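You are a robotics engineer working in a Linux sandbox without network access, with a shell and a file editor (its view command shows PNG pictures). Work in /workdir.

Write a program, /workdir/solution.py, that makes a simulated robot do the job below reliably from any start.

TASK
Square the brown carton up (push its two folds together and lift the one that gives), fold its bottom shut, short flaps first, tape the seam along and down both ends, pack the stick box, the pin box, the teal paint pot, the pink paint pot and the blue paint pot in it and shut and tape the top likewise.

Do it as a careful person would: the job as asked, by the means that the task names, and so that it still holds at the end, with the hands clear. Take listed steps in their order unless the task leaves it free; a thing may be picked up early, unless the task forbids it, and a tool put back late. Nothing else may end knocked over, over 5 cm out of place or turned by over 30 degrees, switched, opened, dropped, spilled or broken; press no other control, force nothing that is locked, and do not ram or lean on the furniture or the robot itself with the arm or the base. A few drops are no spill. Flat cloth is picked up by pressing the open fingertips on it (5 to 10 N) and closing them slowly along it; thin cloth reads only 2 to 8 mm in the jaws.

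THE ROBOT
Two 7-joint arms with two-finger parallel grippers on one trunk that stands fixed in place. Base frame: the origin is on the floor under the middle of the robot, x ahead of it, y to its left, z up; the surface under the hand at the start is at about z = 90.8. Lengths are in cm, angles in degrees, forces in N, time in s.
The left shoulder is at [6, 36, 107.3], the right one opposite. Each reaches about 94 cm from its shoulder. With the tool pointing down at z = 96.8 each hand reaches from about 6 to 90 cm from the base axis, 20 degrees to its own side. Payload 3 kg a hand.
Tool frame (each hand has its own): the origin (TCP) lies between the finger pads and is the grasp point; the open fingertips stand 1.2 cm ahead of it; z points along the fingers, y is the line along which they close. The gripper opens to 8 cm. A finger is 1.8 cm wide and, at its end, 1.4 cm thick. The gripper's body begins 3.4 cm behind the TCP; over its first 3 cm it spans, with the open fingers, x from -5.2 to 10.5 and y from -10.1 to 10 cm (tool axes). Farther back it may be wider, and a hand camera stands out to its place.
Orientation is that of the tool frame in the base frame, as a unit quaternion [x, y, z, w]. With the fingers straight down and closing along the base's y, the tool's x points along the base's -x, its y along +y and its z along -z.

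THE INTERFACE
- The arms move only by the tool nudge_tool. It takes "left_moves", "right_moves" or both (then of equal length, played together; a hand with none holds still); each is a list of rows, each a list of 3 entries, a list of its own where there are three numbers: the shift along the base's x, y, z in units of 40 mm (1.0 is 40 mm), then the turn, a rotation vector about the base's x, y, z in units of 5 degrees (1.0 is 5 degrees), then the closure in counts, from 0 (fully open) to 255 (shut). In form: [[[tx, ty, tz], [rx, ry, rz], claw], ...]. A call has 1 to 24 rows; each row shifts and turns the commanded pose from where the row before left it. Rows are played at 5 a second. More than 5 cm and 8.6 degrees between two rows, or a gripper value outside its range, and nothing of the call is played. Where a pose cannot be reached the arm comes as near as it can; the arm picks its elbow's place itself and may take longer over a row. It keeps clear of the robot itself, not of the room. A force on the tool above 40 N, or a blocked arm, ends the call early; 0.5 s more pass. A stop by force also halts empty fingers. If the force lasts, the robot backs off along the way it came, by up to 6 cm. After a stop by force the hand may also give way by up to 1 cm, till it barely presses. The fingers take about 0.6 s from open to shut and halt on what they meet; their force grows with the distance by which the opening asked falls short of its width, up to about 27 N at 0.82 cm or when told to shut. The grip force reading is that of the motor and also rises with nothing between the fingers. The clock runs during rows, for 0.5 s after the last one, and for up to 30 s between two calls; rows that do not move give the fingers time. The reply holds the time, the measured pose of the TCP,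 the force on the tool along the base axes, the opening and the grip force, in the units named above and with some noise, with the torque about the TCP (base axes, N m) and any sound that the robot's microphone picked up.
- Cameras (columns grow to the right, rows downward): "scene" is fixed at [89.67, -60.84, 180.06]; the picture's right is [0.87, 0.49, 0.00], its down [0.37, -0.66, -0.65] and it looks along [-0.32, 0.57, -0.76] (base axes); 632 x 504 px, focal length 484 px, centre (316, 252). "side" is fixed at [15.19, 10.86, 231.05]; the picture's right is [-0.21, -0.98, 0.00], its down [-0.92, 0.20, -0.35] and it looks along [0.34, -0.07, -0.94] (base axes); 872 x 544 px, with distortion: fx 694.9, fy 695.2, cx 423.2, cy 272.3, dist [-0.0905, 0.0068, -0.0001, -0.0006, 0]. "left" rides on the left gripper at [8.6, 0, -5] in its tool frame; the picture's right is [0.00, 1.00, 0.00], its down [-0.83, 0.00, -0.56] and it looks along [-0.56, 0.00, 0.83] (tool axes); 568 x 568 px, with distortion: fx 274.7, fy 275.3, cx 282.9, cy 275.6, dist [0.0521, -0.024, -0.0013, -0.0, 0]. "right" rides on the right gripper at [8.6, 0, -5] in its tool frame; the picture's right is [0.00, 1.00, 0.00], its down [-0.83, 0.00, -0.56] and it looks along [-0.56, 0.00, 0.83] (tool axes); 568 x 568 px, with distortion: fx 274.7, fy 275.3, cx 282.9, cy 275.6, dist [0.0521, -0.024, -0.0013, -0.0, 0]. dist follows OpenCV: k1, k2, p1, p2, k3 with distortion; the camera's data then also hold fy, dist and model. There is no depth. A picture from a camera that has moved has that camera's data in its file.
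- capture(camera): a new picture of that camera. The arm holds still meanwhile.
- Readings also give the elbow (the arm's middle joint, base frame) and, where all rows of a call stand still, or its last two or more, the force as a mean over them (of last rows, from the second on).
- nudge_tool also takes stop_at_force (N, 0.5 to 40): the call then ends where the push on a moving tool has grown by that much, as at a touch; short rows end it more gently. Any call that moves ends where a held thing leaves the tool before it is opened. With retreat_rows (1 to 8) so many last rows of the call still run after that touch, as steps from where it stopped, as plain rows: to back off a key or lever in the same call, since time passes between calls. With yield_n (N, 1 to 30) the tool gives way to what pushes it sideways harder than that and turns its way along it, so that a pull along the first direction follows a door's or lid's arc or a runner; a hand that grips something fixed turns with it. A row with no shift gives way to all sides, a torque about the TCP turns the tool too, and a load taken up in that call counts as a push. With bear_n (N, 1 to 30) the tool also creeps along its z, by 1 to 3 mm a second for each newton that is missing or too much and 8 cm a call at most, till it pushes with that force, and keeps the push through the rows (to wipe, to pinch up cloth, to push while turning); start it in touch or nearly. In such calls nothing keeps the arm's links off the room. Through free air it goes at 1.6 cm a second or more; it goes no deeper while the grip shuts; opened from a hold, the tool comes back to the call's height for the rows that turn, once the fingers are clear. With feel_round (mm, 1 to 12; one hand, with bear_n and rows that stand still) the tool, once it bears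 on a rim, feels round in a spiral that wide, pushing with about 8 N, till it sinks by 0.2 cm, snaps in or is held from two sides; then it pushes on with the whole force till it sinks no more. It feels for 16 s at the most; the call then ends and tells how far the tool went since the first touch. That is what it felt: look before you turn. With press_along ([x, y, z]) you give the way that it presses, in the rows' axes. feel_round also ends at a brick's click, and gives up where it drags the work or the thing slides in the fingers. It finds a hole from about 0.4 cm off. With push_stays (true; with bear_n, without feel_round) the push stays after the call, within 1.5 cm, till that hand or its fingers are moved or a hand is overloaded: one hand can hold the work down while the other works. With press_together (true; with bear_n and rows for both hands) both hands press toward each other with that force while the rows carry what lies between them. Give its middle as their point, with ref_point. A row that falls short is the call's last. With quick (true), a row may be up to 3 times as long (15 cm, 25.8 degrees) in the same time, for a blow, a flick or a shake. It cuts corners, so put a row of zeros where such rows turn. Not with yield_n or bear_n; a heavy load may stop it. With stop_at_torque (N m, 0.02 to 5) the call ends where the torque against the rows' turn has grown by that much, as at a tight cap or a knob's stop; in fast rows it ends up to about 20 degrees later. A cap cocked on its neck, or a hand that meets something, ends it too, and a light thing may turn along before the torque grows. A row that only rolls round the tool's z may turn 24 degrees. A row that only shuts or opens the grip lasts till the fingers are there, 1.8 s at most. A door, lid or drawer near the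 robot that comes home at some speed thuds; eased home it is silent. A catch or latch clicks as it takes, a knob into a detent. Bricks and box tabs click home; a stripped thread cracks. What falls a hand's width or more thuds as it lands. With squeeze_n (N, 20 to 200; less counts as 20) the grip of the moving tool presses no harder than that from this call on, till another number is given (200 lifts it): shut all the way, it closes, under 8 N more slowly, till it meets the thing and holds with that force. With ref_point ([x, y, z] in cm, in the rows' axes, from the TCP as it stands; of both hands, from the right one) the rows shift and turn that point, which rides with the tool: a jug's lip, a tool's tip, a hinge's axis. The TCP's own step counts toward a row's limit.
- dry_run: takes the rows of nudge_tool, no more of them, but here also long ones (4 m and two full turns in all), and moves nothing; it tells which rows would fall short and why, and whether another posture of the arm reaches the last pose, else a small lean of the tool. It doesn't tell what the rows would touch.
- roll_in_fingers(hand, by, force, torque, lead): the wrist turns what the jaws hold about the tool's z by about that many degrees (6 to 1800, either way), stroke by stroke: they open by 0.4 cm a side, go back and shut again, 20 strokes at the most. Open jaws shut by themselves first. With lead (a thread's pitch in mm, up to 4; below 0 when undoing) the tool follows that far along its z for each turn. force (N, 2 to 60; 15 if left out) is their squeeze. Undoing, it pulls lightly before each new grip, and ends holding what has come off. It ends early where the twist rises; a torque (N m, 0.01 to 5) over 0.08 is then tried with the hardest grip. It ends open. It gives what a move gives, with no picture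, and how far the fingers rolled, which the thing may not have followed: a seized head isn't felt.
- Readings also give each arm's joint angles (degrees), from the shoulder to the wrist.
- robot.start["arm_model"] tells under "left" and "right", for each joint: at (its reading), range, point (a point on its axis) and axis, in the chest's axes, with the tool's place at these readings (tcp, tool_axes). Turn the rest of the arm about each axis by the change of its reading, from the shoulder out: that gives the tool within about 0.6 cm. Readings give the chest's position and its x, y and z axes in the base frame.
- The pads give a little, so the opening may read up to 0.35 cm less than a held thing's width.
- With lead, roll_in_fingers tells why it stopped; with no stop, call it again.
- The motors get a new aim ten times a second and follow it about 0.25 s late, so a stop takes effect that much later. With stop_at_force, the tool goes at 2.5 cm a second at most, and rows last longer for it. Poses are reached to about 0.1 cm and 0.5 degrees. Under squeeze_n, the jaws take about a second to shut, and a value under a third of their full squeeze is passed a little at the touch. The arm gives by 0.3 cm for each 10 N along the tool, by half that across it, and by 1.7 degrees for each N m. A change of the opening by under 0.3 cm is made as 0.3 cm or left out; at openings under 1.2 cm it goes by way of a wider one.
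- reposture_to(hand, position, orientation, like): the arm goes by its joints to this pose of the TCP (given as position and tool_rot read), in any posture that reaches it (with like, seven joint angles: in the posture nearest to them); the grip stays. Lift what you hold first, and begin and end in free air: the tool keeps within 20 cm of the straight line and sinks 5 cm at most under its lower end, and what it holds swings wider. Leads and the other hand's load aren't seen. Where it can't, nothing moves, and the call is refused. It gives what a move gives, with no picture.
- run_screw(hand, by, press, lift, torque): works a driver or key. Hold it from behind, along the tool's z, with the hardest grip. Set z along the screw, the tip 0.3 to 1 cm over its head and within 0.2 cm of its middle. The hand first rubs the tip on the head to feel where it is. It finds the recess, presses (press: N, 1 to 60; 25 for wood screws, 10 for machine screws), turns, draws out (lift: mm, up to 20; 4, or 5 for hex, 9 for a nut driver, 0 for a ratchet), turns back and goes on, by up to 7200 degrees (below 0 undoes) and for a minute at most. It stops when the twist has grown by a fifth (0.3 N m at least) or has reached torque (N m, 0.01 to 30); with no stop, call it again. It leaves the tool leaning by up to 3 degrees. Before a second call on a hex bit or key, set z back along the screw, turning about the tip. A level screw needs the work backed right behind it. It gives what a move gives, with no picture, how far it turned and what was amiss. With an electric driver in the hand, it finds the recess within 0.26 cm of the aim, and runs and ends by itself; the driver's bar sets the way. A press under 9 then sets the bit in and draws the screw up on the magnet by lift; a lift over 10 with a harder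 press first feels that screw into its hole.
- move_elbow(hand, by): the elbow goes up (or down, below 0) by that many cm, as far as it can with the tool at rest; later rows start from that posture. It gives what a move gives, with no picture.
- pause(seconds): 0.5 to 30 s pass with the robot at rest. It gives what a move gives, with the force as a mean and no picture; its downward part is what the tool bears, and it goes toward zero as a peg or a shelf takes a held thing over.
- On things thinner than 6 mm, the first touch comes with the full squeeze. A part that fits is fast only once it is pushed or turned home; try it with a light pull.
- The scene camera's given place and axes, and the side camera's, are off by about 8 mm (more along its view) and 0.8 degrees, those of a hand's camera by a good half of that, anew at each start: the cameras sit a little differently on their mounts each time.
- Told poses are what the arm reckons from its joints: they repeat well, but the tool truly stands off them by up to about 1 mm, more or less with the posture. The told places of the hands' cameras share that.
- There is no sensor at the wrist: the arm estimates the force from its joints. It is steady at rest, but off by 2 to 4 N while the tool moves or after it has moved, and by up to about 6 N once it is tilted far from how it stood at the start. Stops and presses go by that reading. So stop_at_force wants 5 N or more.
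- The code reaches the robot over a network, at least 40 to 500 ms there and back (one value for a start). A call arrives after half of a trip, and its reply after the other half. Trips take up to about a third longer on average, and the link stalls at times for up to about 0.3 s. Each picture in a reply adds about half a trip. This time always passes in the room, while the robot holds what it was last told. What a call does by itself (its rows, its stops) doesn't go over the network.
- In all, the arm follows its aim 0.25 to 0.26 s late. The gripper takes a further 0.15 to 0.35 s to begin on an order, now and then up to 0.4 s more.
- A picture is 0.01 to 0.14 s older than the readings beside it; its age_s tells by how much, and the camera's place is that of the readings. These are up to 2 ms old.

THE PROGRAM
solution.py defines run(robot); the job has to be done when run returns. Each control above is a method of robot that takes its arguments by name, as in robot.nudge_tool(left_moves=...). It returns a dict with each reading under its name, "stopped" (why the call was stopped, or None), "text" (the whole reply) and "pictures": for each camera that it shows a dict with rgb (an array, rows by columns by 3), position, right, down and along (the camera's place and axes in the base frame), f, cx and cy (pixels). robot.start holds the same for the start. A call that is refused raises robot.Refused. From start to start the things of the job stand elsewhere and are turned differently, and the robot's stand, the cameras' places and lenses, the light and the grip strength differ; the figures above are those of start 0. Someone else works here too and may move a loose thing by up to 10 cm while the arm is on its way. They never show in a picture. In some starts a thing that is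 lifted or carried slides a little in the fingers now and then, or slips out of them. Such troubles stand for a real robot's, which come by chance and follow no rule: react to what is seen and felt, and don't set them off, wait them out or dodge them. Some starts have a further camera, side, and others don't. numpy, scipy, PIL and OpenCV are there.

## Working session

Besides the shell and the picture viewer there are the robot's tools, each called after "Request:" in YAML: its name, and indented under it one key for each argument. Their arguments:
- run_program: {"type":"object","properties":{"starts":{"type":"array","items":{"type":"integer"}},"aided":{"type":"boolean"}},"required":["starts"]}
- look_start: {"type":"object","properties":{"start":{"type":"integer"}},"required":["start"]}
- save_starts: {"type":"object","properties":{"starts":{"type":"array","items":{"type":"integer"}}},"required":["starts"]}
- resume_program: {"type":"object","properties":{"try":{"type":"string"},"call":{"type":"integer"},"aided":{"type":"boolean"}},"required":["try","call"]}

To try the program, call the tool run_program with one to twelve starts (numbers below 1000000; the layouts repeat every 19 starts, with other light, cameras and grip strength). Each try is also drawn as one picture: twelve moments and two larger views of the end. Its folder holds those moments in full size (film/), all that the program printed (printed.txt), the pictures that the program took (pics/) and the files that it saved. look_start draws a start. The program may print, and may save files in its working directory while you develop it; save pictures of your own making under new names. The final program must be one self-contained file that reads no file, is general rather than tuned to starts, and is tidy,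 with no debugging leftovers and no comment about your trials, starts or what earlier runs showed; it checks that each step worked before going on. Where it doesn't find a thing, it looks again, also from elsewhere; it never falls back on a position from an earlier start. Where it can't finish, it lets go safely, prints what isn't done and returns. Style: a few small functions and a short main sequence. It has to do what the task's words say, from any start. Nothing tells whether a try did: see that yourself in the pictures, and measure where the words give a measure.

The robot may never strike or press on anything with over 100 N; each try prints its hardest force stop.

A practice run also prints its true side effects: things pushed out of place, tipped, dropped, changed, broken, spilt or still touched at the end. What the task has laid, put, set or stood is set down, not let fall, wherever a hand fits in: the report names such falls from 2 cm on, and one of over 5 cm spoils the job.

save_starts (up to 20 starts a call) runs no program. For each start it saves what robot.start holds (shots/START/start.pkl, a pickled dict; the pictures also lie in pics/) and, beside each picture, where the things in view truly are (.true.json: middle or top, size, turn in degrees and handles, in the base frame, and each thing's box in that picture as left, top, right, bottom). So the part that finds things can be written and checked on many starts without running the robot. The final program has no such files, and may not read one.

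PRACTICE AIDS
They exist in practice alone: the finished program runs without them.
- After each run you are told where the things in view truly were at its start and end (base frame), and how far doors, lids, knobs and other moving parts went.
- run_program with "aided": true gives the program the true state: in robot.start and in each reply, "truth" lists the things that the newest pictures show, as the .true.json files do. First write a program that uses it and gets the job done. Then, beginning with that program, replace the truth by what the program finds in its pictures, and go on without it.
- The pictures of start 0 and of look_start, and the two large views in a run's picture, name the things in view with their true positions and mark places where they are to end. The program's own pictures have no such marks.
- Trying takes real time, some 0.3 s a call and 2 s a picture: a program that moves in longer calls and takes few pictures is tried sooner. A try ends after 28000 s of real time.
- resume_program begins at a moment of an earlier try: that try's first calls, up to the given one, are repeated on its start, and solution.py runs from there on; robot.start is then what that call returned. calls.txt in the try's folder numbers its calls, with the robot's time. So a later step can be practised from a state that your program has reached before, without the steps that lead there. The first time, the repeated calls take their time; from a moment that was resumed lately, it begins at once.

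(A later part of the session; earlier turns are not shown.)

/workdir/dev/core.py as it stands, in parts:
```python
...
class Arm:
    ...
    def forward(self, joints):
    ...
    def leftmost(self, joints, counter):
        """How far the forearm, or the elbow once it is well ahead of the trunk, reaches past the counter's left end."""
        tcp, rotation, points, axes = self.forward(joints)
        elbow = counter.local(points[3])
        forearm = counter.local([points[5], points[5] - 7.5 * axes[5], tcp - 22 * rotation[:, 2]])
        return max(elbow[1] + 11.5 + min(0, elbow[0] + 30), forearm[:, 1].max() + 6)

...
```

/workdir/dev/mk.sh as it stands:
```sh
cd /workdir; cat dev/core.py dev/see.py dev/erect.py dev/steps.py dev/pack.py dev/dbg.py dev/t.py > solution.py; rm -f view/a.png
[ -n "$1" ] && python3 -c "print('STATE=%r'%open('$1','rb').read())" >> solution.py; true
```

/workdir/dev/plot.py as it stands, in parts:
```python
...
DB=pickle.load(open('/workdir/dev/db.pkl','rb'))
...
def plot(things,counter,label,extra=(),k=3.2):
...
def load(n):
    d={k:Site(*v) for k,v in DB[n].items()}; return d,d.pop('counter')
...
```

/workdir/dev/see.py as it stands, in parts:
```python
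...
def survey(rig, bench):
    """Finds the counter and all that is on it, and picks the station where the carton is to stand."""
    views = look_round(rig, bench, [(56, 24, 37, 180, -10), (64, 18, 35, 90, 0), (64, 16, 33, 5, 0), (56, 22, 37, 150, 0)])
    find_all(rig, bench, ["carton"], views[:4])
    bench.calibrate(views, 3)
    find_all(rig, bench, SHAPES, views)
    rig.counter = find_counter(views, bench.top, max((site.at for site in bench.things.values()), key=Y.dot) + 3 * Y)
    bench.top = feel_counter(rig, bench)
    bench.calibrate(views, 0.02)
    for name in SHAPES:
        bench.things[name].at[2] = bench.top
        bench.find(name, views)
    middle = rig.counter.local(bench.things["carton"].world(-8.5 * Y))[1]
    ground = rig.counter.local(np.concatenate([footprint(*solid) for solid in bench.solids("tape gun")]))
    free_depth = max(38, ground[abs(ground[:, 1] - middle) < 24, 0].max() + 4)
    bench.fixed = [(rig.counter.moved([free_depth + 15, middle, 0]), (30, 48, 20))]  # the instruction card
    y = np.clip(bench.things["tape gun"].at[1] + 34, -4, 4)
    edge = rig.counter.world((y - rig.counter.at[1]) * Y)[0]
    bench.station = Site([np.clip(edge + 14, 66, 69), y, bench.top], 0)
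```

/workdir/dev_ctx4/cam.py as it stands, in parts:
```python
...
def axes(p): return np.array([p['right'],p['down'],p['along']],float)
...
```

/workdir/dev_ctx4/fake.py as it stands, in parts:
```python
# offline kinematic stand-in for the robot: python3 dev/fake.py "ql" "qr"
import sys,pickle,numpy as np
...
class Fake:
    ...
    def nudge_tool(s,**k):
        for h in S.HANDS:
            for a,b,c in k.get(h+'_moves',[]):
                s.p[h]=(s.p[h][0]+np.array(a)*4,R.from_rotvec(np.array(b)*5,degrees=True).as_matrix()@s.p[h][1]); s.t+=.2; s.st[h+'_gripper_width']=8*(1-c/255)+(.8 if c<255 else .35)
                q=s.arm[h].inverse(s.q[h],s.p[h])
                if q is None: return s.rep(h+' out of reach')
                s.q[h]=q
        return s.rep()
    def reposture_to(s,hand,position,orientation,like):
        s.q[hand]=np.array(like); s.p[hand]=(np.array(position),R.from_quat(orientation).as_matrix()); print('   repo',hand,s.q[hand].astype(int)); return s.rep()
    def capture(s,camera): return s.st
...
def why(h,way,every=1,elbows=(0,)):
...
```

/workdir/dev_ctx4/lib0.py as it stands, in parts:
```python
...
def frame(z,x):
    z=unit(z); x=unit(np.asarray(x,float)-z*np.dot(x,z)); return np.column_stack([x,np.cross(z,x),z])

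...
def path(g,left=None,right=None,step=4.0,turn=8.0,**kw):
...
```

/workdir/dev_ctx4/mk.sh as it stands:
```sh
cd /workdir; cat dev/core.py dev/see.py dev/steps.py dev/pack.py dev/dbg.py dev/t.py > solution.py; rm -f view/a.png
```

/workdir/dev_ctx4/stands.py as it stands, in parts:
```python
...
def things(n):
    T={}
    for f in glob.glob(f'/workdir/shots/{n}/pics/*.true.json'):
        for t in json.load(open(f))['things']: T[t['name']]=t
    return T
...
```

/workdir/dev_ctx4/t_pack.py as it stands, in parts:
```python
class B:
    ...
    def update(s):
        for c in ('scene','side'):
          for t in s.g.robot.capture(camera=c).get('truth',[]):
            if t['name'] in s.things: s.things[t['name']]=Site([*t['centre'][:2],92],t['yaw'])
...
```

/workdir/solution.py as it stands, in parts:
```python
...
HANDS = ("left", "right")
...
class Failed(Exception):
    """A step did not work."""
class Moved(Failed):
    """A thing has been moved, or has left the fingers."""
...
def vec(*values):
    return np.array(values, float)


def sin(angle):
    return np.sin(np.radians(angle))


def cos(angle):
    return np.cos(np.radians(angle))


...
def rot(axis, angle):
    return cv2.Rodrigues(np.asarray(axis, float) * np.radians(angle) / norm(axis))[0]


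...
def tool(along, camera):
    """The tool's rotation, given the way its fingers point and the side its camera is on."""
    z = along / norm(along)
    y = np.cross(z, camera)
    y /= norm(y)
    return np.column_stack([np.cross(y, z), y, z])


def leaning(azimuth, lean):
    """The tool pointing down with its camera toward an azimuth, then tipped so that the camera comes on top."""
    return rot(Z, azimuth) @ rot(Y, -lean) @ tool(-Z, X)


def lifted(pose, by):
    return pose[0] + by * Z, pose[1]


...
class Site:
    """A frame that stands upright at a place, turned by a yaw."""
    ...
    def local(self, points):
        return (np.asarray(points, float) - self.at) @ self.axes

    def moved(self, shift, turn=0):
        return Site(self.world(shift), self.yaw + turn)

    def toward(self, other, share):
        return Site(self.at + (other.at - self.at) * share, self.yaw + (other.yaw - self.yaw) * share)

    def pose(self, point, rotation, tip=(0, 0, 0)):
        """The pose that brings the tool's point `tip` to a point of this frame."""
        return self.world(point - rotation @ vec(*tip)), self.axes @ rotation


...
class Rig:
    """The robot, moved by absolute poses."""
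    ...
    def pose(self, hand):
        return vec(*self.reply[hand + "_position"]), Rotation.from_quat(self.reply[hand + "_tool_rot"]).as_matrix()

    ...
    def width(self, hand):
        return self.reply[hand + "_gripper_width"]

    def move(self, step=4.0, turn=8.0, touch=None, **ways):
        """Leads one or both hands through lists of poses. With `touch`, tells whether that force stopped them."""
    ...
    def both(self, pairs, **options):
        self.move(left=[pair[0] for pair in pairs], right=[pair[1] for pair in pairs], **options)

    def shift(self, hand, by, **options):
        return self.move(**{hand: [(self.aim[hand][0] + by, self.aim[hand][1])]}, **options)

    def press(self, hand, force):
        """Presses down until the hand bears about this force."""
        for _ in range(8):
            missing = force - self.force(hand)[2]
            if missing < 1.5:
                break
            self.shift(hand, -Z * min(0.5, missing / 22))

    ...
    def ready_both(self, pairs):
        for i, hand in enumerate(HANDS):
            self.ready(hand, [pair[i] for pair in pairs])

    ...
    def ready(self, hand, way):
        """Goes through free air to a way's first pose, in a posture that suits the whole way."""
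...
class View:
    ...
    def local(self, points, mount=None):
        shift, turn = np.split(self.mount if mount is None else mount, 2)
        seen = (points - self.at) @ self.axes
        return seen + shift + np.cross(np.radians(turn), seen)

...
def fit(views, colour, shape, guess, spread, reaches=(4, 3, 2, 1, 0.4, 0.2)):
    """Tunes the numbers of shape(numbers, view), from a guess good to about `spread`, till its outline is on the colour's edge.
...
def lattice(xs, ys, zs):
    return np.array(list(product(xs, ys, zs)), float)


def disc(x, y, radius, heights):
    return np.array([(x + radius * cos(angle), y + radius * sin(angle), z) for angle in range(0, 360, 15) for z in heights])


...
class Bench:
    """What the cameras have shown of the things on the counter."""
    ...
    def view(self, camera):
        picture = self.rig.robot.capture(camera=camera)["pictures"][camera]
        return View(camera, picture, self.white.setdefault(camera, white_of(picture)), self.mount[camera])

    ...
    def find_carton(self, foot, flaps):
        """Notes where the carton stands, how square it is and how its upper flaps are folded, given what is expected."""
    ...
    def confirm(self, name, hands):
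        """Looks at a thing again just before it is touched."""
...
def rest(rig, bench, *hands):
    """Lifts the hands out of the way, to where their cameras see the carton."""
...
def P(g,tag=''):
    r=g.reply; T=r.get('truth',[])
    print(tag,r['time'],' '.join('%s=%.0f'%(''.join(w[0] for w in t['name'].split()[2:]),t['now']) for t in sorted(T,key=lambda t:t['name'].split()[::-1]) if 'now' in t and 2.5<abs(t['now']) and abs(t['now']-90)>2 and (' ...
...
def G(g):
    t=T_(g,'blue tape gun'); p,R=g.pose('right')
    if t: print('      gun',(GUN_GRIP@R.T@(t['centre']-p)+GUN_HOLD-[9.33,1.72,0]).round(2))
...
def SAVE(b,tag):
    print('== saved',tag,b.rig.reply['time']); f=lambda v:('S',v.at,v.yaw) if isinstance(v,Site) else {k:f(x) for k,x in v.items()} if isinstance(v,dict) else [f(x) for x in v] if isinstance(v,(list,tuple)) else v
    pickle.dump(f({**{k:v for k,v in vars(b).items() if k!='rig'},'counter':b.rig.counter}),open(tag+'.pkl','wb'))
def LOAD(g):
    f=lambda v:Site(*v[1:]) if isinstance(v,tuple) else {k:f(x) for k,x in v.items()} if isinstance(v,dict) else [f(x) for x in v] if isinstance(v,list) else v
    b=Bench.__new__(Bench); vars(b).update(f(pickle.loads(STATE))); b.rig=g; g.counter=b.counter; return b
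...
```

View /workdir/view/a.png

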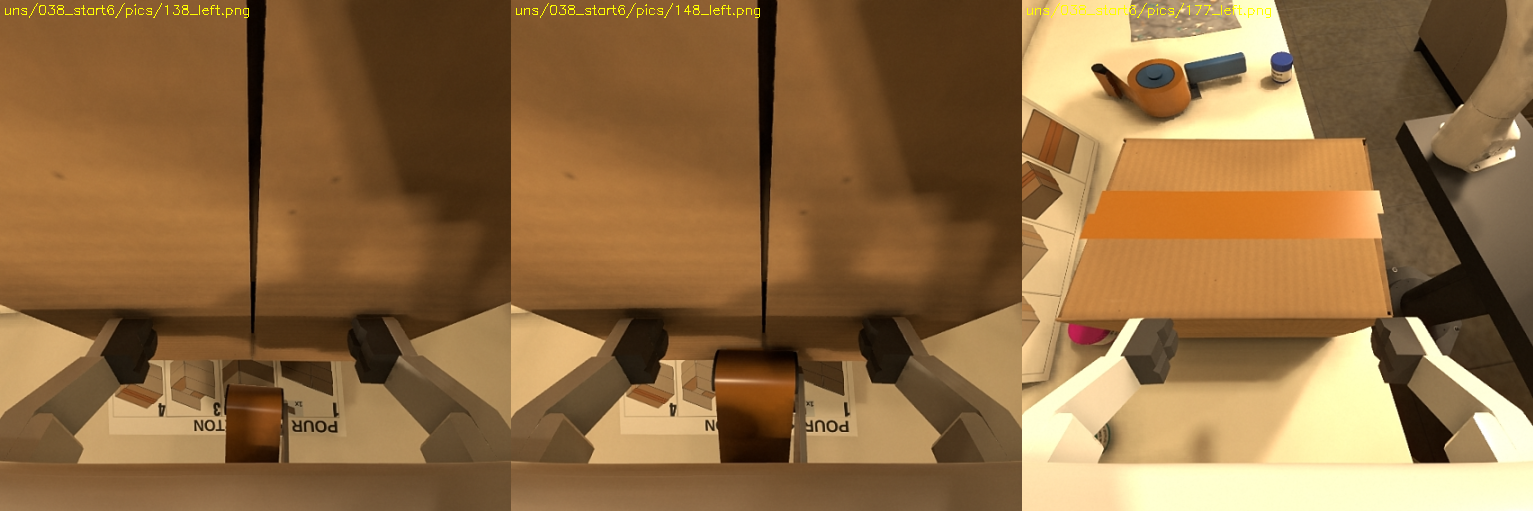

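```bash
cd /workdir && cp -r dev dev_ctx5
cat > dev/steps.py <<'EOF'


def turn_carton(rig, bench, goal, flare=0):
    """Takes the long flaps by their top edges, bends them out by `flare` and slides the carton to a new site."""
    def pinches(share, bend, back=0):
        rim = bench.foot.toward(goal, share).moved(bench.rim().at - bench.foot.at)
        grips = rot(X, -30) @ tool(-Z, Y), rot(X, -15) @ tool(-Z, -Y)
        return [rim.pose(vec(8.67 * side, y, 0) + rot(Y, bend * side) @ (7 * Z), rot(Y, bend * side) @ grip, tip=(0, 0, back))
                for side, y, grip in zip((1, -1), (8, -1), grips)]
    way = [pinches(0, -bench.flaps[1], 8), pinches(0, -bench.flaps[1])]
    way += [pinches(0, flare * k) for k in (0.5, 1, 0.5)] + [pinches(k, flare / 4) for k in np.linspace(0, 1, 17)]
    rig.ready_both(way)
    rig.opening.update(left=7, right=7)
    rig.both(way[1:2], step=1.5)
    rig.pinch(*HANDS)
    rig.both(way[2:], turn=5)
    P(rig,'turned')
    rig.grip(left=5, right=5)
    rig.both([pinches(1, flare / 4, 7)], step=1.5)
    rest(rig, bench)
    bench.find_carton(goal, (bench.flaps[0], -flare / 4))


def astride(rim, x, z, lean=24):
    """The left hand's pose with a finger on each side of the seam."""
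    return rim.pose(vec(x, -0.5, z), rot(X, lean) @ tool(-Z, -Y), tip=(0, 4, 1.2))


def from_side(rim, x, z, lean=30, edge=-0.9, y=-1):
    """The left hand's pose as it reaches in across its long flap, with both fingers along the seam."""
    return rim.pose(vec(x, y, z), leaning(0, lean), tip=(edge, 0, 1.2))


def fold_long_flaps(rig, bench):
    """Folds the long flaps over the short ones; the left hand ends holding both down."""
    def pinch(angle, y=-9.7):
        return rim.pose(vec(8.5, y, 0) + rot(Y, -angle) @ [0.17, 0, 7], rot(Y, -angle) @ tool(Y, Z))

    def on_flap(angle, radius):
        return -8.5 + radius * sin(angle) - 0.35 * cos(angle), radius * cos(angle) + 0.35 * sin(angle)

    def pushing(angle):
        return from_side(rim, *on_flap(angle, np.interp(angle, (50, 70), (6.5, 5))), edge=np.interp(angle, (50, 70), (0.9, -0.9)))
    rim, start = bench.rim().moved(0 * Z, -180), bench.flaps[1]
    rig.ready("right", [lifted(pinch(start, -19), 10), pinch(start, -19), pinch(start), pinch(61), pinch(61, -17)])
    rig.ready("left", [from_side(rim, 0, 15), from_side(rim, 1, 0), pushing(-25), astride(rim, -9, 9, 10), astride(rim, -4, 0),
                       from_side(rim, -12, 7, 58), from_side(rim, -6.5, 0, 58)])
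    rig.opening.update(left=8, right=5)
    rig.both([(from_side(rim, 0, 10), pinch(start, -19)), (from_side(rim, 1, 4, y=0), pinch(start, -15))], step=2)
    rig.both([(from_side(rim, 1, -0.5, y=0), pinch(start))], step=0.8)
    rig.pinch("right")
    P(rig,'held')
    rig.move(right=[pinch(angle) for angle in range(5, 46, 5)], turn=3)
    P(rig,45)
    rig.move(left=[from_side(rim, 0, 8, y=0), from_side(rim, -2, 11)], step=1.2)
    rig.move(right=[pinch(angle) for angle in (50, 55, 61)], turn=3)
    P(rig,61)
    rig.move(left=[from_side(rim, -12, 11), pushing(-27)])
    rig.move(left=[pushing(angle) for angle in range(-12, 89, 10)], step=0.7)
    P(rig,88)
    rig.move(left=[pushing(50), from_side(rim, -8, 8, edge=0.9), from_side(rim, -8, 10, edge=0.9)], step=1.5)
    rig.move(left=[astride(rim, -9, 9, 10), astride(rim, -7, 5.5, 10)])
    rig.move(left=[astride(rim, *on_flap(angle, 5), 10) for angle in (35, 48, 61)], step=0.7)
    P(rig,'astride')
    rig.grip(right=1.25)
    rig.move(right=[pinch(61, -17)], step=1.5)
    rig.shift("right", vec(-3, -16, 8))
    rig.move(left=[astride(rim, -4, 1.7, 15), astride(rim, -4, 1.4)], step=0.7, turn=3)
    rig.move(left=[astride(rim, -4, 0.2)], step=0.3)
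    rig.press("left", 18)
    P(rig,'down')
    rig.shift("right", (bench.top + 32 - rig.aim["right"][0][2]) * Z)
    rest(rig, bench, "right")
    bench.find_carton(bench.foot, (90, 90))
    if bench.flaps[1] < 78:
        raise Failed("the long flaps aren't shut")


# ---------------------------------------------------------------- taping

GUN_HOLD = vec(4.4, 0, 2.9)
GUN_GRIP = leaning(180, -17)
ROLLER = vec(23.3, -3.2, 2.9)
RIBBON = np.vstack([disc(0, 0, 1.2, (-2.4, 2.4)), lattice([-7], (-0.2, 0), (-2.4, 2.4))])  # the tape about the roller


def roller_at(lid, hold, y, z, tilt, x=0):
    """The right hand's pose with the roller at a point of the seam; `hold` is the roller's pose in the tool's frame."""
    return lid.pose(vec(x, y, z), rot(X, tilt) @ rot(Y, 90) @ hold[1].T, tip=hold[0])


def gun_hold(slide=0, sag=0, swivel=0):
    return (ROLLER - GUN_HOLD + [slide, 0, sag]) @ GUN_GRIP, GUN_GRIP.T @ rot(Y, swivel)


def gun_way(gun, lid):
    """The right hand's poses from the lying gun to where its roller hangs over the seam's far end."""
    way = [gun.pose(GUN_HOLD + shift, GUN_GRIP) for shift in ([0, 0, 0], [0, 0, 3], [-4, 0, 14], [-8, 0, 34])]
    way[-1] = way[-1][0], roller_at(lid, gun_hold(), 0, 0, 20)[1]
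    return way + [roller_at(lid, gun_hold(), 15.5, 3, 22, x) for x in (14, 0)]


def fetch_gun(rig, bench, lid):
    """Brings the tape gun over the seam's far end, and tells how it sits in the hand as the left camera sees it."""
    def shape(numbers, view):
        (position, rotation), (roller, axes) = rig.pose("right"), gun_hold(*numbers)
        return [view.local(position + (roller + RIBBON @ axes.T) @ rotation.T)]
    way = gun_way(bench.things["tape gun"], lid)
    rig.ready("right", [lifted(way[2], 4), *way, roller_at(lid, gun_hold(), -13, -7, 60)])
    way = gun_way(bench.confirm("tape gun", ["right"]), lid)
    rig.opening["right"] = 5.5
    rig.move(right=[lifted(way[0], 6), way[0]], step=1.5)
    rig.grip(right=0)
    if abs(rig.width("right") - 2.2) > 0.3:
        raise Moved("the tape gun isn't in the fingers")
    rig.move(right=way[1:], step=2, turn=4)
    numbers, share = fit([bench.view("left")], "tape", shape, np.zeros(3), vec(3, 5, 8))
    P(rig,f'roller {numbers.round(2)} {share:.2f}'); G(rig)
    if share < 0.35:
        raise Failed("the tape gun's roller isn't in sight")
    return gun_hold(*numbers)


def lay_tape(rig, lid, hold):
    """Rolls the tape up the far end, along the seam and down the near end, and cuts it; the left hand makes way."""
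    def roll(*spots, step=0.4):
        rig.move(right=[roller_at(lid, hold, *spot) for spot in spots], step=step, turn=2)
        P(rig,spots[-1])
    roll((15.5, 3, 22), (15.5, -6.5, 15), step=1.5)
    roll((12, -6.5, 15))
    roll((12, -0.5, 20))
    roll((12.9, -0.1, 22), (13, 0.6, 22), (12.9, 1.7, 22), (11.5, 1.7, 22), (11.5, 0.9, 22))
    roll((6, 0.9, 8), step=0.5)
    rig.shift("left", vec(-2, 3, 4), step=1)
    rig.move(left=[from_side(lid, -12, 7, 58), from_side(lid, -6.5, 1.5, 58)])
    rig.move(left=[from_side(lid, -6.5, -0.3, 58)], step=0.3)
    rig.press("left", 16)
    roll((0, 0.7, 25), (-8, 0.3, 45), (-12.3, 0.1, 55), step=0.6)
    roll((-13.6, 0.3, 58), (-14.3, 0, 60), (-14, -1.2, 60))
    roll((-12.5, -1.5, 60))
    roll((-12.5, -7, 60))
    roll((-13, -7, 48), (-13, -7, 37))
    rig.move(right=[roller_at(lid, hold, -17, -6, 37), roller_at(lid, hold, -19, 2, 20, 10)], step=1.5)
    rig.shift("left", vec(-2, 5, 10), step=2)


def tape_seam(rig, bench):
    """Tapes the seam that the left hand holds shut, and puts the gun back where it lay."""
    lid, home = bench.rim().moved(0.35 * Z, -180), bench.things["tape gun"]
    hold = fetch_gun(rig, bench, lid)
    lay_tape(rig, lid, hold)
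    laid = home.pose(ROLLER, hold[1].T, tip=hold[0])
    rig.move(right=[*gun_way(home, lid)[3:1:-1], lifted(laid, 3)], step=2, turn=4); G(rig)
    rig.move(right=[laid], step=0.4)
    P(rig,'laid')
    rig.grip(right=5)
    rig.move(right=[lifted(laid, 16)], step=2)
    rest(rig, bench)
    bench.find_carton(bench.foot, (90, 90))


# ---------------------------------------------------------------- turning over

def turn_over(rig, bench):
    """Takes the carton between both hands by its long walls and stands it on its other end."""
    def hands(angle, height, gap=-0.45):
        lean = 10 * cos(angle)
        return [bench.foot.pose(vec(side * (8.85 + gap + 0.9 * abs(sin(lean))), 0, height),
                                rot(X, angle) @ rot(Y, -side * lean) @ tool(-side * X, -Z), tip=(0, 0, 1.2)) for side in (1, -1)]
    way = [hands(angle, 19.5) for angle in range(0, 181, 6)]
    leave = [hands(180, 7.5, 1), hands(180, 10, 2.5), hands(180, 28, 2.5)]
    rig.ready_both([hands(0, 34, 2), hands(0, 11.5, 2), *way, *leave])
    rig.both([hands(0, 11.5, 2)], step=2)
    rig.both([hands(0, 11.5)], step=0.4)
    P(rig,'squeeze')
    rig.both([*way, hands(180, 8.5)], step=1.5)
    rig.both([hands(180, 7.4)], step=0.3)
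    P(rig,'set')
    rig.both(leave, step=1.5)
    bench.upright = True
    rest(rig, bench)
    bench.find_carton(bench.foot, (0, 0))
EOF
cat > dev/t.py <<'EOF'
def main(g):
    b=LOAD(g)
    turn_carton(g,b,b.station.moved(0*Z,80)); SAVE(b,'turned')
    fold_long_flaps(g,b); SAVE(b,'shut')
    tape_seam(g,b); SAVE(b,'taped')
    turn_over(g,b); SAVE(b,'over')
    turn_carton(g,b,Site([63,b.station.at[1],b.top],0),35); SAVE(b,'open')
EOF
sh dev/mk.sh runs/054_start29/creased.pkl; python3 -c "
from solution import *
print(GUN_GRIP.round(2), (rot(Y,-17)@tool(-Z,-X)).round(2))"; tail -3 runs/054_start29/calls.txt | cut -c1-200
```

```text
[[-0.96  0.    0.29]
 [ 0.    1.   -0.  ]
 [-0.29  0.   -0.96]] [[-0.96  0.    0.29]
 [ 0.    1.    0.  ]
 [-0.29  0.   -0.96]]
69 183.7 s reposture_to
70 184.1 s capture
71 184.6 s capture
```

Request:
resume_program:
  try: "054_start29"
  call: 71
  aided: true

```text
start 29: the program ran to its end; ended at 185 s after 0 calls; force stops 0; side effects: none; picture: runs/055_start29/film.png
truly, at the start (base frame, cm): brown carton middle [67.0, 8.3, 90.6], turned -80.0 degrees; stick box middle [86.8, 45.0, 91.8], turned 30.0 degrees; brown carton inside top [62.6, 7.5, 99.3], turned -80.0 degrees; pin box middle [70.5, 34.5, 92.2], turned -56.0 degrees; teal paint pot middle [56.8, 49.8, 92.4], turned -87.0 degrees; pink paint pot middle [57.3, 30.1, 92.4], turned -28.0 degrees; blue paint pot middle [64.2, -32.6, 92.4], turned -161.0 degrees; brown carton back bottom flap middle [60.7, -10.0, 91.6], turned to 0.0 degrees (shut 90.0, open 0.0); brown carton back wall middle [69.9, -8.4, 91.6], turned to 178.0 degrees (shut 90.0, open 0.0); brown carton back top flap middle [79.1, -6.8, 91.6], turned to 0.0 degrees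 (shut 90.0, open 0.0); brown carton front bottom flap middle [57.8, 6.7, 90.6], turned to 0.0 degrees (shut 90.0, open 0.0); brown carton left bottom flap middle [57.5, 10.2, 91.3], turned to 0.0 degrees (shut 90.0, open 0.0); brown carton left wall middle [66.4, 11.8, 91.3], turned to 2.0 degrees (shut 90.0, open 0.0); brown carton front top flap middle [76.2, 9.9, 90.6], turned to 0.0 degrees (shut 90.0, open 0.0); brown carton left top flap middle [75.3, 13.3, 91.3], turned to 0.0 degrees (shut 90.0, open 0.0); blue tape gun middle [85.0, -28.1, 93.3], turned 17.0 degrees
truly, at the end (base frame, cm): brown carton middle [60.1, 1.3, 104.1], turned -90.0 degrees; stick box middle [86.8, 45.0, 91.8], turned 30.0 degrees; brown carton inside top [68.8, 1.3, 108.5], turned -90.0 degrees; pin box middle [70.5, 34.5, 92.2], turned -56.0 degrees; teal paint pot middle [56.8, 49.8, 92.4], turned -87.0 degrees; pink paint pot middle [57.3, 30.1, 92.4], turned -28.0 degrees; blue paint pot middle [64.2, -32.6, 92.4], turned -161.0 degrees; brown carton right bottom flap middle [68.9, -7.0, 110.3], turned to 68.2 degrees (shut 90.0, open 0.0); brown carton left bottom flap middle [68.7, 9.4, 110.3], turned to 69.3 degrees (shut 90.0, open 0.0); brown carton front bottom flap middle [60.1, 1.3, 113.4], turned to 0.1 degrees (shut 90.0, open 0.0); brown carton left wall middle [68.8, 13.4, 104.1], turned to 89.2 degrees (shut 90.0, open 0.0); brown carton right wall middle [68.8, -11.0, 104.1], turned to 89.2 degrees (shut 90.0, open 0.0); brown carton back bottom flap middle [77.5, 1.1, 113.4], turned to 0.0 degrees (shut 90.0, open 0.0); brown carton back wall middle [77.5, 1.1, 104.1], turned to 90.8 degrees (shut 90.0, open 0.0); brown carton left top flap middle [68.8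, 13.4, 95.1], turned to 0.0 degrees (shut 90.0, open 0.0); brown carton right top flap middle [68.8, -11.0, 95.1], turned to -0.0 degrees (shut 90.0, open 0.0)
truly, parts that move: brown carton back bottom flap turns from 90 (shut) to 0 (open) degrees: 0 at the start, 0 to 0 on the way, 0 at the end; brown carton back wall turns from 90 (shut) to 0 (open) degrees: 178 at the start, 85.6 to 178 on the way, 90.8 at the end; brown carton back top flap turns from 90 (shut) to 0 (open) degrees: 0 at the start, -0.3 to 0.1 on the way, -0.2 at the end; brown carton front bottom flap turns from 90 (shut) to 0 (open) degrees: 0 at the start, 0 to 0.1 on the way, 0.1 at the end; brown carton left bottom flap turns from 90 (shut) to 0 (open) degrees: 0 at the start, -0.4 to 129.9 on the way, 69.3 at the end; brown carton left wall turns from 90 (shut) to 0 (open) degrees: 2 at the start, 2 to 94.4 on the way, 89.2 at the end; brown carton front top flap turns from 90 (shut) to 0 (open) degrees: 0 at the start, 0 to 0.8 on the way, 0.8 at the end; brown carton left top flap turns from 90 (shut) to 0 (open) degrees: 0 at the start, 0 to 0 on the way, 0 at the end
FAILED the left hand can't reach [ 62.  11. 116.] [('main', 1136), ('turn_carton', 738), ('ready_both', 240)]
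 184.6 lbf=69 rbf=68 (60.1, 1.3, 104.1, -90.0, 90) [0.5, 0.1, -0.4] [0.0, -0.6, 0.6] 7.96 7.96 
 l p [61.79, 19.22, 128.36] aim [ 61.79  19.22 128.36] T [-0.02, 0.01, 0.12] q [13, -1, 1, 91, 5, 79, -30]
 r p [61.78, -16.74, 128.35] aim [ 61.78 -16.74 128.35] T [0.09, 0.03, -0.02] q [19, 0, -2, 90, 5, 78, -28]
```

```bash
cd /workdir && cat > dev/sim.py <<'EOF'
# offline kinematic run of the steps for the layouts in db.pkl
import sys,time; sys.path[:0]=['/workdir','/workdir/dev']
import solution as S
from solution import *
from fake import Fake, why
from plot import load, plot, sheet, DB
np.set_printoptions(precision=1,suppress=True,linewidth=200)
S.P=lambda g,tag='':None; S.G=lambda g:None; S.I=lambda *a:None
def setup(n,station=None):
    g=Rig(Fake(n=n)); b=Bench(g); b.things,g.counter=load(n); b.top=g.counter.at[2]
    b.things.setdefault('tape gun',Site([66,-36,b.top],12))
    if station is not None: b.station=Site([*station,b.top],0); b.foot=b.station
    def fc(foot,flaps): b.foot,b.flaps=foot,flaps
    b.find_carton=fc; b.confirm=lambda name,hands:b.things[name]; g.press=lambda *a:None
    return g,b
EOF
cat > /tmp/a.py <<'EOF'
from sim import *
g,b=setup(10,(69,1.3)); b.flaps=(68,0)
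old=Rig.ready
def ready(s,h,way):
    try: old(s,h,way)
    except Failed: why(h,way,4,(0,-20)); raise
Rig.ready=ready
turn_carton(g,b,b.station.moved(0*Z,80))
EOF
PYTHONPATH=dev python3 /tmp/a.py 2>&1 | tail -30
```

```text
Traceback (most recent call last):
  File "/tmp/a.py", line 1, in <module>
    from sim import *
  File "/workdir/dev/sim.py", line 3, in <module>
    import solution as S
  File "/workdir/solution.py", line 7, in <module>
    import cv2
ModuleNotFoundError: No module named 'cv2'
```

```bash
cd /workdir && echo $PYTHONPATH; cat > dev/py.sh <<'EOF'
PYTHONPATH=$PYTHONPATH:/workdir/dev:/workdir python3 "$@"
EOF
sh dev/py.sh /tmp/a.py 2>&1 | tail -30
```

```text
   repo left [  9  44   0  33  29  95 -76]
   repo right [ 39  40   0  32 -12 116 -55]
   repo left [ 14  -1   0  91   6  79 -30]
   repo right [ 17   0   0  89   5  79 -28]
```

```bash
cd /workdir && cat > /tmp/a.py <<'EOF'
from sim import *
g=Rig(Fake(n=29)); b=LOAD(g); print(b.foot.at,b.foot.yaw,b.flaps,b.station.at,b.top,g.arm['left'].shoulder)
b.find_carton=lambda *a:None
old=Rig.ready
def ready(s,h,way):
    try: old(s,h,way)
    except Failed: why(h,way,4,(0,-20)); raise
Rig.ready=ready
turn_carton(g,b,b.station.moved(0*Z,80))
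print(g.robot.st['arm_model']['left']['at'],g.robot.st['arm_model']['left']['range'])
EOF
sh dev/py.sh /tmp/a.py 2>&1 | tail -30
```

```text
[68.9  1.4 90.4] 0.44203274256649217 [71.5 -1.2] [68.8  1.2 90.4] 90.35937524819421 [  6.   36.  107.3]
Traceback (most recent call last):
  File "/tmp/a.py", line 9, in <module>
    turn_carton(g,b,b.station.moved(0*Z,80))
    ~~~~~~~~~~~^^^^^^^^^^^^^^^^^^^^^^^^^^^^^
  File "/workdir/solution.py", line 738, in turn_carton
    rig.ready_both(way)
    ~~~~~~~~~~~~~~^^^^^
  File "/workdir/solution.py", line 240, in ready_both
    self.ready(hand, [pair[i] for pair in pairs])
    ~~~~~~~~~~^^^^^^^^^^^^^^^^^^^^^^^^^^^^^^^^^^^
  File "/tmp/a.py", line 6, in ready
    try: old(s,h,way)
         ~~~^^^^^^^^^
  File "/workdir/solution.py", line 252, in ready
    raise Failed(f"the {hand} hand can't reach {way[-1][0].round()}")
solution.Failed: the left hand can't reach [ 62.  11. 116.]
```

```bash
cd /workdir && python3 - <<'EOF'
import re
s=open('dev/steps.py').read()
s=s.replace("grips = rot(X, -30) @ tool(-Z, Y), rot(X, -15)","grips = rot(X, -45) @ tool(-Z, Y), rot(X, -15)").replace("zip((1, -1), (8, -1), grips)","zip((1, -1), (9.7, -1), grips)")
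s=s.replace("def pinches(share, bend, back=0):","def pinches(share, bend, lift=0):").replace("vec(8.67 * side, y, 0) + rot(Y, bend * side) @ (7 * Z), rot(Y, bend * side) @ grip, tip=(0, 0, back))","vec(8.67 * side, y, lift) + rot(Y, bend * side) @ (7 * Z), rot(Y, bend * side) @ grip)")
open('dev/steps.py','w').write(s)
s=open('dev/fake.py').read()
s=s.replace("print('   repo',hand,s.q[hand].astype(int)); ","s.log.append((hand,s.q[hand])); ").replace("s.t=0\n","s.t=0; s.log=[]\n").replace("s.q[h]=q\n","s.q[h]=q; s.log.append((h,q))\n")
open('dev/fake.py','w').write(s)
EOF
sh dev/mk.sh runs/054_start29/creased.pkl
cat > dev/grid.py <<'EOF'
from sim import *
S.fit=lambda v,c,s,guess,*a:(guess,1); Bench.view=lambda s,c:None
def go(n,x,y,up,dz=0):
    g,b=setup(n,(x,y)); b.top+=dz; b.station.at[2]+=dz; b.upright=up; b.flaps=(0,-9*up); g.width=lambda h:2.2 if st is tape_seam else .35; out=''
    steps=[(fold_short_flaps,),(turn_carton,b.station.moved(0*Z,80)),(fold_long_flaps,),(tape_seam,)]+[(turn_over,),(turn_carton,Site([max(62,x-4),y,b.top],0),35)]*(not up)
    for st,*a in steps:
        g.robot.log=[]
        try: st(g,b,*a)
        except Failed as e: out+=' | %s %s %s'%(st.__name__,e,[f.lineno for f in traceback.extract_tb(e.__traceback__)][1:3]); break
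        L=g.robot.log; out+=' | %3.0f %2.0f %2.0f'%(max(g.arm[h].leftmost(q,g.counter) for h,q in L if h=='left'),*[min(q[3] for h,q in L if h==k) for k in HANDS])
    print(n,x,y,up,'%.1f'%b.top,out,flush=True)
if __name__=='__main__':
  for a in eval(sys.argv[1]): go(*a)
EOF
time sh dev/py.sh dev/grid.py "[(n,x,y,u) for n,y in ((6,-4),(9,4)) for x in (64,67,70) for u in (0,1)]"
```

```text
6 64 -4 0 92.0  |  -6 84 86 |  -4 65 75 |  -5 66 100 |  -3 88 76 |  -4 91 100 |  -2 73 100
6 64 -4 1 92.0  |  -5 95 100 |  -4 65 100 |  -7 81 100 |  -4 95 76
6 67 -4 0 92.0  |  -3 75 78 |  -4 51 66 |  -5 52 94 |  -3 79 71 |  -4 83 94 |   3 71 94
6 67 -4 1 92.0  |  -3 89 92 |  -2 51 94 |  -6 71 94 |  -3 88 76
6 70 -4 0 92.0  |  -2 64 68 | turn_carton the left hand can't reach [ 62.   6. 118.] [738, 240]
6 70 -4 1 92.0  |  -4 81 84 | turn_carton the left hand can't reach [ 62.   6. 110.] [738, 240]
9 64 4 0 90.3  | -23 90 87 | -18 73 59 | -22 79 99 | -19 94 75 | -15 93 99 |   2 83 93
9 64 4 1 90.3  | -21 102 99 | -18 73 89 | -21 92 99 | -18 101 80
9 67 4 0 90.3  | -20 82 79 | -18 62 46 | -20 70 93 | -17 86 65 | -15 85 93 |  -2 80 90
9 67 4 1 90.3  | -19 95 92 | -19 60 82 | -19 84 93 | -17 94 72
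9 70 4 0 90.3  | -17 72 69 | turn_carton the right hand can't reach [ 69.  -5. 116.] [738, 240]
9 70 4 1 90.3  | -18 87 84 | -19 40 74 | -19 75 86 | -16 85 61
real	0m9.166s
user	0m9.273s
sys	0m0.064s
```

```bash
cd /workdir && cat > /tmp/a.py <<'EOF'
from sim import *
g,b=setup(9,(64,4)); b.flaps=(0,0); b.upright=1; b.foot=b.station.moved(0*Z,80)
turn_carton(g,b,Site([62,4,b.top],0),35)
for h,q in [l for l in g.robot.log if l[0]=='left'][::5]: print(q.astype(int),g.arm[h].forward(q)[2][3])
EOF
sh dev/py.sh /tmp/a.py 2>&1 | tail -30
```

```text
[  2 -20  20 143 -15  12  27] [  2.3  33.3 139.6]
[-12 -15  32 147 -26   1  39] [  5.4  31.3 139.6]
[-18 -14  38 147 -30   0  42] [  6.1  30.7 139.5]
[ 49 -11 -30 151 -11  -8  25] [  9.5  38.3 139.7]
[ 84 -21 -69 152 -11 -13  23] [ 12.9  45.8 137.7]
[  6 -11  12 149 -17  -4  31] [  7.6  34.  139.8]
[ 95 -24 -78 141  -4   3 -18] [ 15.2  46.8 136.7]
[112 -43 -93 122 -10  27 -40] [ 22.2  53.4 129.7]
[130 -56 -99  96 -13  56 -59] [ 29.8  51.4 123.5]
[ 134  -58 -100   89  -13   62  -62] [ 31.4  50.  122.3]
[135 -56 -98  85 -12  67 -60] [ 30.9  49.  123.9]
```

```bash
cd /workdir && python3 - <<'EOF'
s=open('dev/steps.py').read()
s=s.replace("grips = rot(X, -45) @ tool(-Z, Y), rot(X, -15)","grips = rot(X, -20 if flare else -35) @ tool(-Z, Y), rot(X, -15)").replace("zip((1, -1), (9.7, -1), grips)","zip((1, -1), (9, -1), grips)")
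open('dev/steps.py','w').write(s)
EOF
sh dev/mk.sh runs/054_start29/creased.pkl; sh dev/py.sh dev/grid.py "[(n,x,y,u) for n,y in ((6,-4),(9,4)) for x in (65,67,68,69) for u in (0,1)]"; sh dev/py.sh /tmp/a.py
```

```text
6 65 -4 0 92.0  |  -5 81 84 |  -3 51 72 |  -6 61 98 |  -4 85 76 |  -4 88 98 |  -4 53 98
6 65 -4 1 92.0  |  -4 93 97 |  -3 51 98 |  -7 78 98 |  -4 93 76
6 67 -4 0 92.0  |  -3 75 78 |  -3 31 66 |  -5 52 94 |  -3 79 71 |  -4 83 94 |  -3 46 94
6 67 -4 1 92.0  |  -3 89 92 | turn_carton the left hand can't reach [ 60.   6. 110.] [738, 240]
6 68 -4 0 92.0  |  -2 72 75 | turn_carton the left hand can't reach [ 61.   6. 118.] [738, 240]
6 68 -4 1 92.0  |  -3 87 90 | turn_carton the left hand can't reach [ 61.   6. 110.] [738, 240]
6 69 -4 0 92.0  |  -3 68 72 | turn_carton the left hand can't reach [ 62.   6. 118.] [738, 240]
6 69 -4 1 92.0  |  -2 84 87 | turn_carton the left hand can't reach [ 62.   6. 110.] [738, 240]
9 65 4 0 90.3  | -22 87 84 | -19 64 55 | -21 77 97 | -18 91 72 | -15 90 97 | -21 67 93
9 65 4 1 90.3  | -21 100 97 | -19 62 87 | -21 89 97 | -17 99 79
9 67 4 0 90.3  | -20 82 79 | -19 54 46 | -20 70 93 | -17 86 65 | -15 85 93 | -20 63 90
9 67 4 1 90.3  | -19 95 92 | -19 52 82 | -19 84 93 | -17 94 72
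9 68 4 0 90.3  | -19 79 76 | -19 48 38 | -19 67 90 | -16 83 61 | -15 82 90 | -20 58 87
9 68 4 1 90.3  | -19 92 90 | -20 44 79 | -19 81 90 | -17 91 69
9 69 4 0 90.3  | -18 76 72 | turn_carton the right hand can't reach [ 68.  -5. 116.] [738, 240]
9 69 4 1 90.3  | -19 90 87 | -20 28 77 | -19 78 88 | -16 88 65
[ 24 -12   0 125  -6  47  18] [  7.3  35.4 139.9]
[ 24  -8   0 131  -7  37  19] [  9.   34.6 139.8]
[ 24  -7   0 132  -8  35  19] [  9.5  34.4 139.7]
[ 28  -9  -8 135  22  31  -3] [  9.3  35.6 139.8]
[ 31  -8 -15 135  44  35 -22] [  9.9  36.2 139.7]
[ 26  -8  -4 134   6  32   8] [  9.2  35.1 139.8]
[ 27   0 -11 123  21  42 -31] [ 13.6  33.9 139. ]
[ 24  11 -12 105  27  58 -59] [ 19.7  31.7 136.6]
[ 20  26  -9  82  26  75 -79] [ 26.4  29.8 132. ]
[ 19  29  -8  77  26  79 -82] [ 27.7  29.5 130.8]
[ 19  29  -8  69  25  86 -79] [ 27.7  29.8 130.9]
```

```bash
cd /workdir && python3 - <<'EOF'
s=open('dev/steps.py').read()
s=s.replace("if flare else -35","if flare else -45").replace("(9, -1), grips","(9.5, -1), grips")
s=s.replace("""    way = [pinches(0, -bench.flaps[1], 8), pinches(0, -bench.flaps[1])]
    way += [pinches(0, flare * k) for k in (0.5, 1, 0.5)] + [pinches(k, flare / 4) for k in np.linspace(0, 1, 17)]
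""","""    way = [pinches(0, 0, 8)] + [pinches(0, flare * k) for k in (0, 0.5, 1, 0.5)] + [pinches(k, 0) for k in np.linspace(0, 1, 17)]
""").replace("pinches(1, flare / 4, 7)","pinches(1, 0, 7)")
open('dev/steps.py','w').write(s)
s=open('dev/see.py').read()
s=s.replace("np.clip(edge + 14, 66, 69)","np.clip(edge + 11, 66, 68)")
open('dev/see.py','w').write(s)
s=open('dev/t.py').read()
s=s.replace("b=LOAD(g)","b=LOAD(g); b.station.at[0]=66")
open('dev/t.py','w').write(s)
EOF
sh dev/mk.sh runs/054_start29/creased.pkl; sh dev/py.sh dev/grid.py "[(n,x,y,u) for n,y in ((6,-4),(9,4),(3,-4)) for x in (66,68) for u in (0,1)]"
```

```text
6 66 -4 0 92.0  |  -4 78 81 |  -4 56 69 |  -6 57 96 |  -4 82 74 |  -4 85 96 |  -4 73 95
6 66 -4 1 92.0  |  -4 91 95 |  -2 71 86 |  -6 75 96 |  -3 91 76
6 68 -4 0 92.0  |  -2 72 75 |  -2 45 63 |  -5 46 92 |  -2 76 67 |  -4 80 92 |  -3 65 91
6 68 -4 1 92.0  |  -3 87 90 |  -2 64 81 |  -5 68 92 |  -3 85 75
9 66 4 0 90.3  | -21 84 82 | -18 66 51 | -20 74 95 | -17 89 69 | -15 88 95 | -21 83 83
9 66 4 1 90.3  | -20 97 95 | -19 78 73 | -20 87 95 | -17 96 76
9 68 4 0 90.3  | -19 79 76 | -18 57 38 | -19 67 90 | -16 83 61 | -15 82 90 | -20 76 79
9 68 4 1 90.3  | -19 92 90 | -19 71 67 | -19 81 90 | -17 91 69
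3 66 -4 0 90.1  | -12 82 85 |  -5 61 74 | -11 63 100 |  -8 85 75 |  -4 87 100 |  -9 76 98
3 66 -4 1 90.1  | -10 95 98 |  -5 74 89 | -10 78 100 |  -7 93 75
3 68 -4 0 90.1  | -10 76 79 |  -3 51 68 |  -9 54 96 |  -6 79 70 |  -4 81 96 |  -7 69 94
3 68 -4 1 90.1  |  -9 90 93 |  -4 66 84 |  -9 72 96 |  -5 88 75
```

Request:
resume_program:
  try: "054_start29"
  call: 71
  aided: true

```text
start 29: the program ran to its end; ended at 465 s after 108 calls; force stops 0; side effects: none; picture: runs/056_start29/film.png
truly, at the start (base frame, cm): brown carton middle [67.0, 8.3, 90.6], turned -80.0 degrees; stick box middle [86.8, 45.0, 91.8], turned 30.0 degrees; brown carton inside top [62.6, 7.5, 99.3], turned -80.0 degrees; pin box middle [70.5, 34.5, 92.2], turned -56.0 degrees; teal paint pot middle [56.8, 49.8, 92.4], turned -87.0 degrees; pink paint pot middle [57.3, 30.1, 92.4], turned -28.0 degrees; blue paint pot middle [64.2, -32.6, 92.4], turned -161.0 degrees; brown carton back bottom flap middle [60.7, -10.0, 91.6], turned to 0.0 degrees (shut 90.0, open 0.0); brown carton back wall middle [69.9, -8.4, 91.6], turned to 178.0 degrees (shut 90.0, open 0.0); brown carton back top flap middle [79.1, -6.8, 91.6], turned to 0.0 degrees (shut 90.0, open 0.0); brown carton front bottom flap middle [57.8, 6.7, 90.6], turned to 0.0 degrees (shut 90.0, open 0.0); brown carton left bottom flap middle [57.5, 10.2, 91.3], turned to 0.0 degrees (shut 90.0, open 0.0); brown carton left wall middle [66.4, 11.8, 91.3], turned to 2.0 degrees (shut 90.0, open 0.0); brown carton front top flap middle [76.2, 9.9, 90.6], turned to 0.0 degrees (shut 90.0, open 0.0); brown carton left top flap middle [75.3, 13.3, 91.3], turned to 0.0 degrees (shut 90.0, open 0.0);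 blue tape gun middle [85.0, -28.1, 93.3], turned 17.0 degrees
truly, at the end (base frame, cm): brown carton middle [54.4, 1.3, 95.6], turned 90.0 degrees; stick box middle [86.8, 45.0, 91.8], turned 30.0 degrees; brown carton inside top [63.0, 1.2, 91.2], turned 90.0 degrees; pin box middle [70.5, 34.5, 92.2], turned -56.0 degrees; teal paint pot middle [56.8, 49.8, 92.4], turned -87.0 degrees; pink paint pot middle [57.3, 30.1, 92.4], turned -28.0 degrees; blue paint pot middle [64.2, -32.6, 92.4], turned -161.0 degrees; brown carton right top flap middle [63.1, 13.6, 104.6], turned to -0.0 degrees (shut 90.0, open 0.0); brown carton left top flap middle [63.0, -10.8, 104.6], turned to 0.0 degrees (shut 90.0, open 0.0); brown carton front top flap middle [53.9, 1.3, 105.0], turned to -6.4 degrees (shut 90.0, open 0.0); brown carton back top flap middle [72.2, 1.5, 105.0], turned to -6.2 degrees (shut 90.0, open 0.0); brown carton right wall middle [63.1, 13.6, 95.7], turned to 88.8 degrees (shut 90.0, open 0.0); brown carton left wall middle [63.0, -10.8, 95.6], turned to 88.8 degrees (shut 90.0, open 0.0); brown carton right bottom flap middle [63.2, 9.2, 91.0], turned to 89.9 degrees (shut 90.0, open 0.0); brown carton left bottom flap middle [62.9, -6.5, 91.0], turned to 89.9 degrees (shut 90.0, open 0.0); brown carton back wall middle [71.7, 1.5, 95.7], turned to 91.2 degrees (shut 90.0, open 0.0)
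truly, parts that move: brown carton back bottom flap turns from 90 (shut) to 0 (open) degrees: 0 at the start, -0.3 to 90.3 on the way, 90.2 at the end; brown carton back wall turns from 90 (shut) to 0 (open) degrees: 178 at the start, 90.8 to 178 on the way, 91.2 at the end; brown carton back top flap turns from 90 (shut) to 0 (open) degrees: 0 at the start, -6.2 to 2.3 on the way, -6.2 at the end; brown carton front bottom flap turns from 90 (shut) to 0 (open) degrees: 0 at the start, -0.5 to 90.3 on the way, 90.2 at the end; brown carton left bottom flap turns from 90 (shut) to 0 (open) degrees: 0 at the start, 0 to 93.6 on the way, 89.9 at the end; brown carton left wall turns from 90 (shut) to 0 (open) degrees: 2 at the start, 2 to 89.2 on the way, 88.8 at the end; brown carton front top flap turns from 90 (shut) to 0 (open) degrees: 0 at the start, -6.4 to 2.4 on the way, -6.4 at the end; brown carton left top flap turns from 90 (shut) to 0 (open) degrees: 0 at the start, 0 to 0 on the way, 0 at the end
.4, 5.0, 5.2] [1.1, -4.8, -0.4] 7.98 0.33 
astride 254.5 bbf=57 fbf=61 (64.5, -7.1, 104.1, -11.0, 90) [1.1, 4.1, 7.2] [3.1, -4.1, -0.7] 8.0 0.33  l[-0.02, 0.11, 0.58]
down 268.2  (64.4, -7.3, 104.1, -11.0, 90) [2.0, 0.4, 17.6] [0.8, 0.8, 0.2] 7.89 1.23  l[-0.1, -0.09, 1.27]
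  see standing [66.6  1.4 77.5 87.8 97.9 98.9] 0.68 true [66.1  1.3] 79.0 88.8
== saved shut 274.6
  see tape gun [ 76.3 -32.4  15.4] 0.69 
roller [ 0.5   0.14 -2.54] 0.69 299.0  (64.4, -7.2, 104.1, -11.0, 90) [0.7, 2.6, 17.7] [1.3, 0.7, -4.1] 7.9 2.2  l[-0.1, -0.05, 1.27]
      gun [0.13 0.04 2.82]
(15.5, -6.5, 15) 302.2  (64.4, -7.3, 104.1, -11.0, 90) [2.1, 0.9, 17.3] [-0.2, -0.6, -4.4] 7.9 2.2  l[-0.1, -0.08, 1.27]
(12, -6.5, 15) 304.8  (64.4, -7.3, 104.1, -11.0, 90) [1.1, 1.0, 17.5] [9.9, -1.4, -4.5] 7.9 2.27  l[-0.12, -0.11, 1.27]
(12, -0.5, 20) 308.9  (64.4, -7.3, 104.1, -11.0, 90) [0.5, 1.3, 18.0] [4.2, 0.5, -3.9] 7.9 2.27 rip l[-0.13, -0.08, 1.27]
(11.5, 0.9, 22) 312.1  (64.4, -7.3, 104.1, -11.0, 90) [2.3, 0.5, 17.3] [1.4, 0.7, 2.1] 7.9 2.2 rip l[-0.13, -0.08, 1.27]
(6, 0.9, 8) 314.4  (64.4, -7.3, 104.1, -11.0, 90) [1.6, 0.8, 17.2] [1.1, -0.6, 2.0] 7.91 2.2 rip l[-0.13, -0.08, 1.27]
(-12.3, 0.1, 55) 339.9  (64.3, -6.9, 104.1, -11.0, 90) [3.1, -0.9, 18.0] [1.6, -0.3, 4.7] 7.99 2.23 rip, rip l[-0.01, 0.08, 0.96]
(-14, -1.2, 60) 344.4  (64.3, -6.9, 104.1, -11.0, 90) [3.1, -0.9, 18.2] [-0.5, 1.3, -4.2] 7.99 2.2  l[-0.0, 0.08, 0.96]
(-12.5, -1.5, 60) 346.0  (64.3, -6.9, 104.1, -11.0, 90) [3.1, -0.9, 18.1] [-4.8, -0.1, -5.0] 7.99 2.29 rip l[-0.02, 0.08, 0.96]
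(-12.5, -7, 60) 349.7  (64.3, -6.9, 104.1, -11.0, 90) [3.1, -1.9, 18.2] [-8.0, 2.1, -1.6] 7.99 2.3 rip l[-0.02, 0.08, 0.96]
(-13, -7, 37) 354.5  (65.1, -7.0, 104.1, -10.0, 90) [2.9, -1.6, 17.9] [-12.5, 0.9, 0.9] 7.99 2.29  l[-0.05, 0.08, 0.96]
      gun [0.3  0.01 2.98]
laid 377.1  (65.1, -7.1, 104.1, -10.0, 90) [2.3, -1.3, -2.2] [0.3, -0.6, -3.2] 7.99 2.2 
  see standing [66.9  1.5 79.5 88.7 87.  65.9] 0.68 true [66.6  1.4] 80.0 88.8
== saved taped 389.8
squeeze 402.8  (65.2, -6.9, 104.1, -10.0, 90) [4.9, 8.2, -1.4] [-3.2, -7.8, 1.5] 7.99 8.0 
set 414.9  (65.8, -7.0, 95.6, 170.0, 90) [4.3, 6.9, 2.9] [-0.4, -8.1, 4.2] 7.98 8.0  l[0.22, 0.52, 0.16]
  see standing [67.3  1.5 80.2 90.7 -0.2  4.4] 0.66 true [67.3  1.5] 260.0 88.8
== saved over 427.4
turned 451.1  (54.4, 1.2, 95.6, 90.0, 90) [2.9, 2.4, -2.0] [-3.8, 0.9, 3.0] 0.34 0.33 
  see standing [63.   1.4 -0.4 91.4  4.6 -6.2] 0.72 true [63.1  1.3] 180.0 88.8
== saved open 463.5
```

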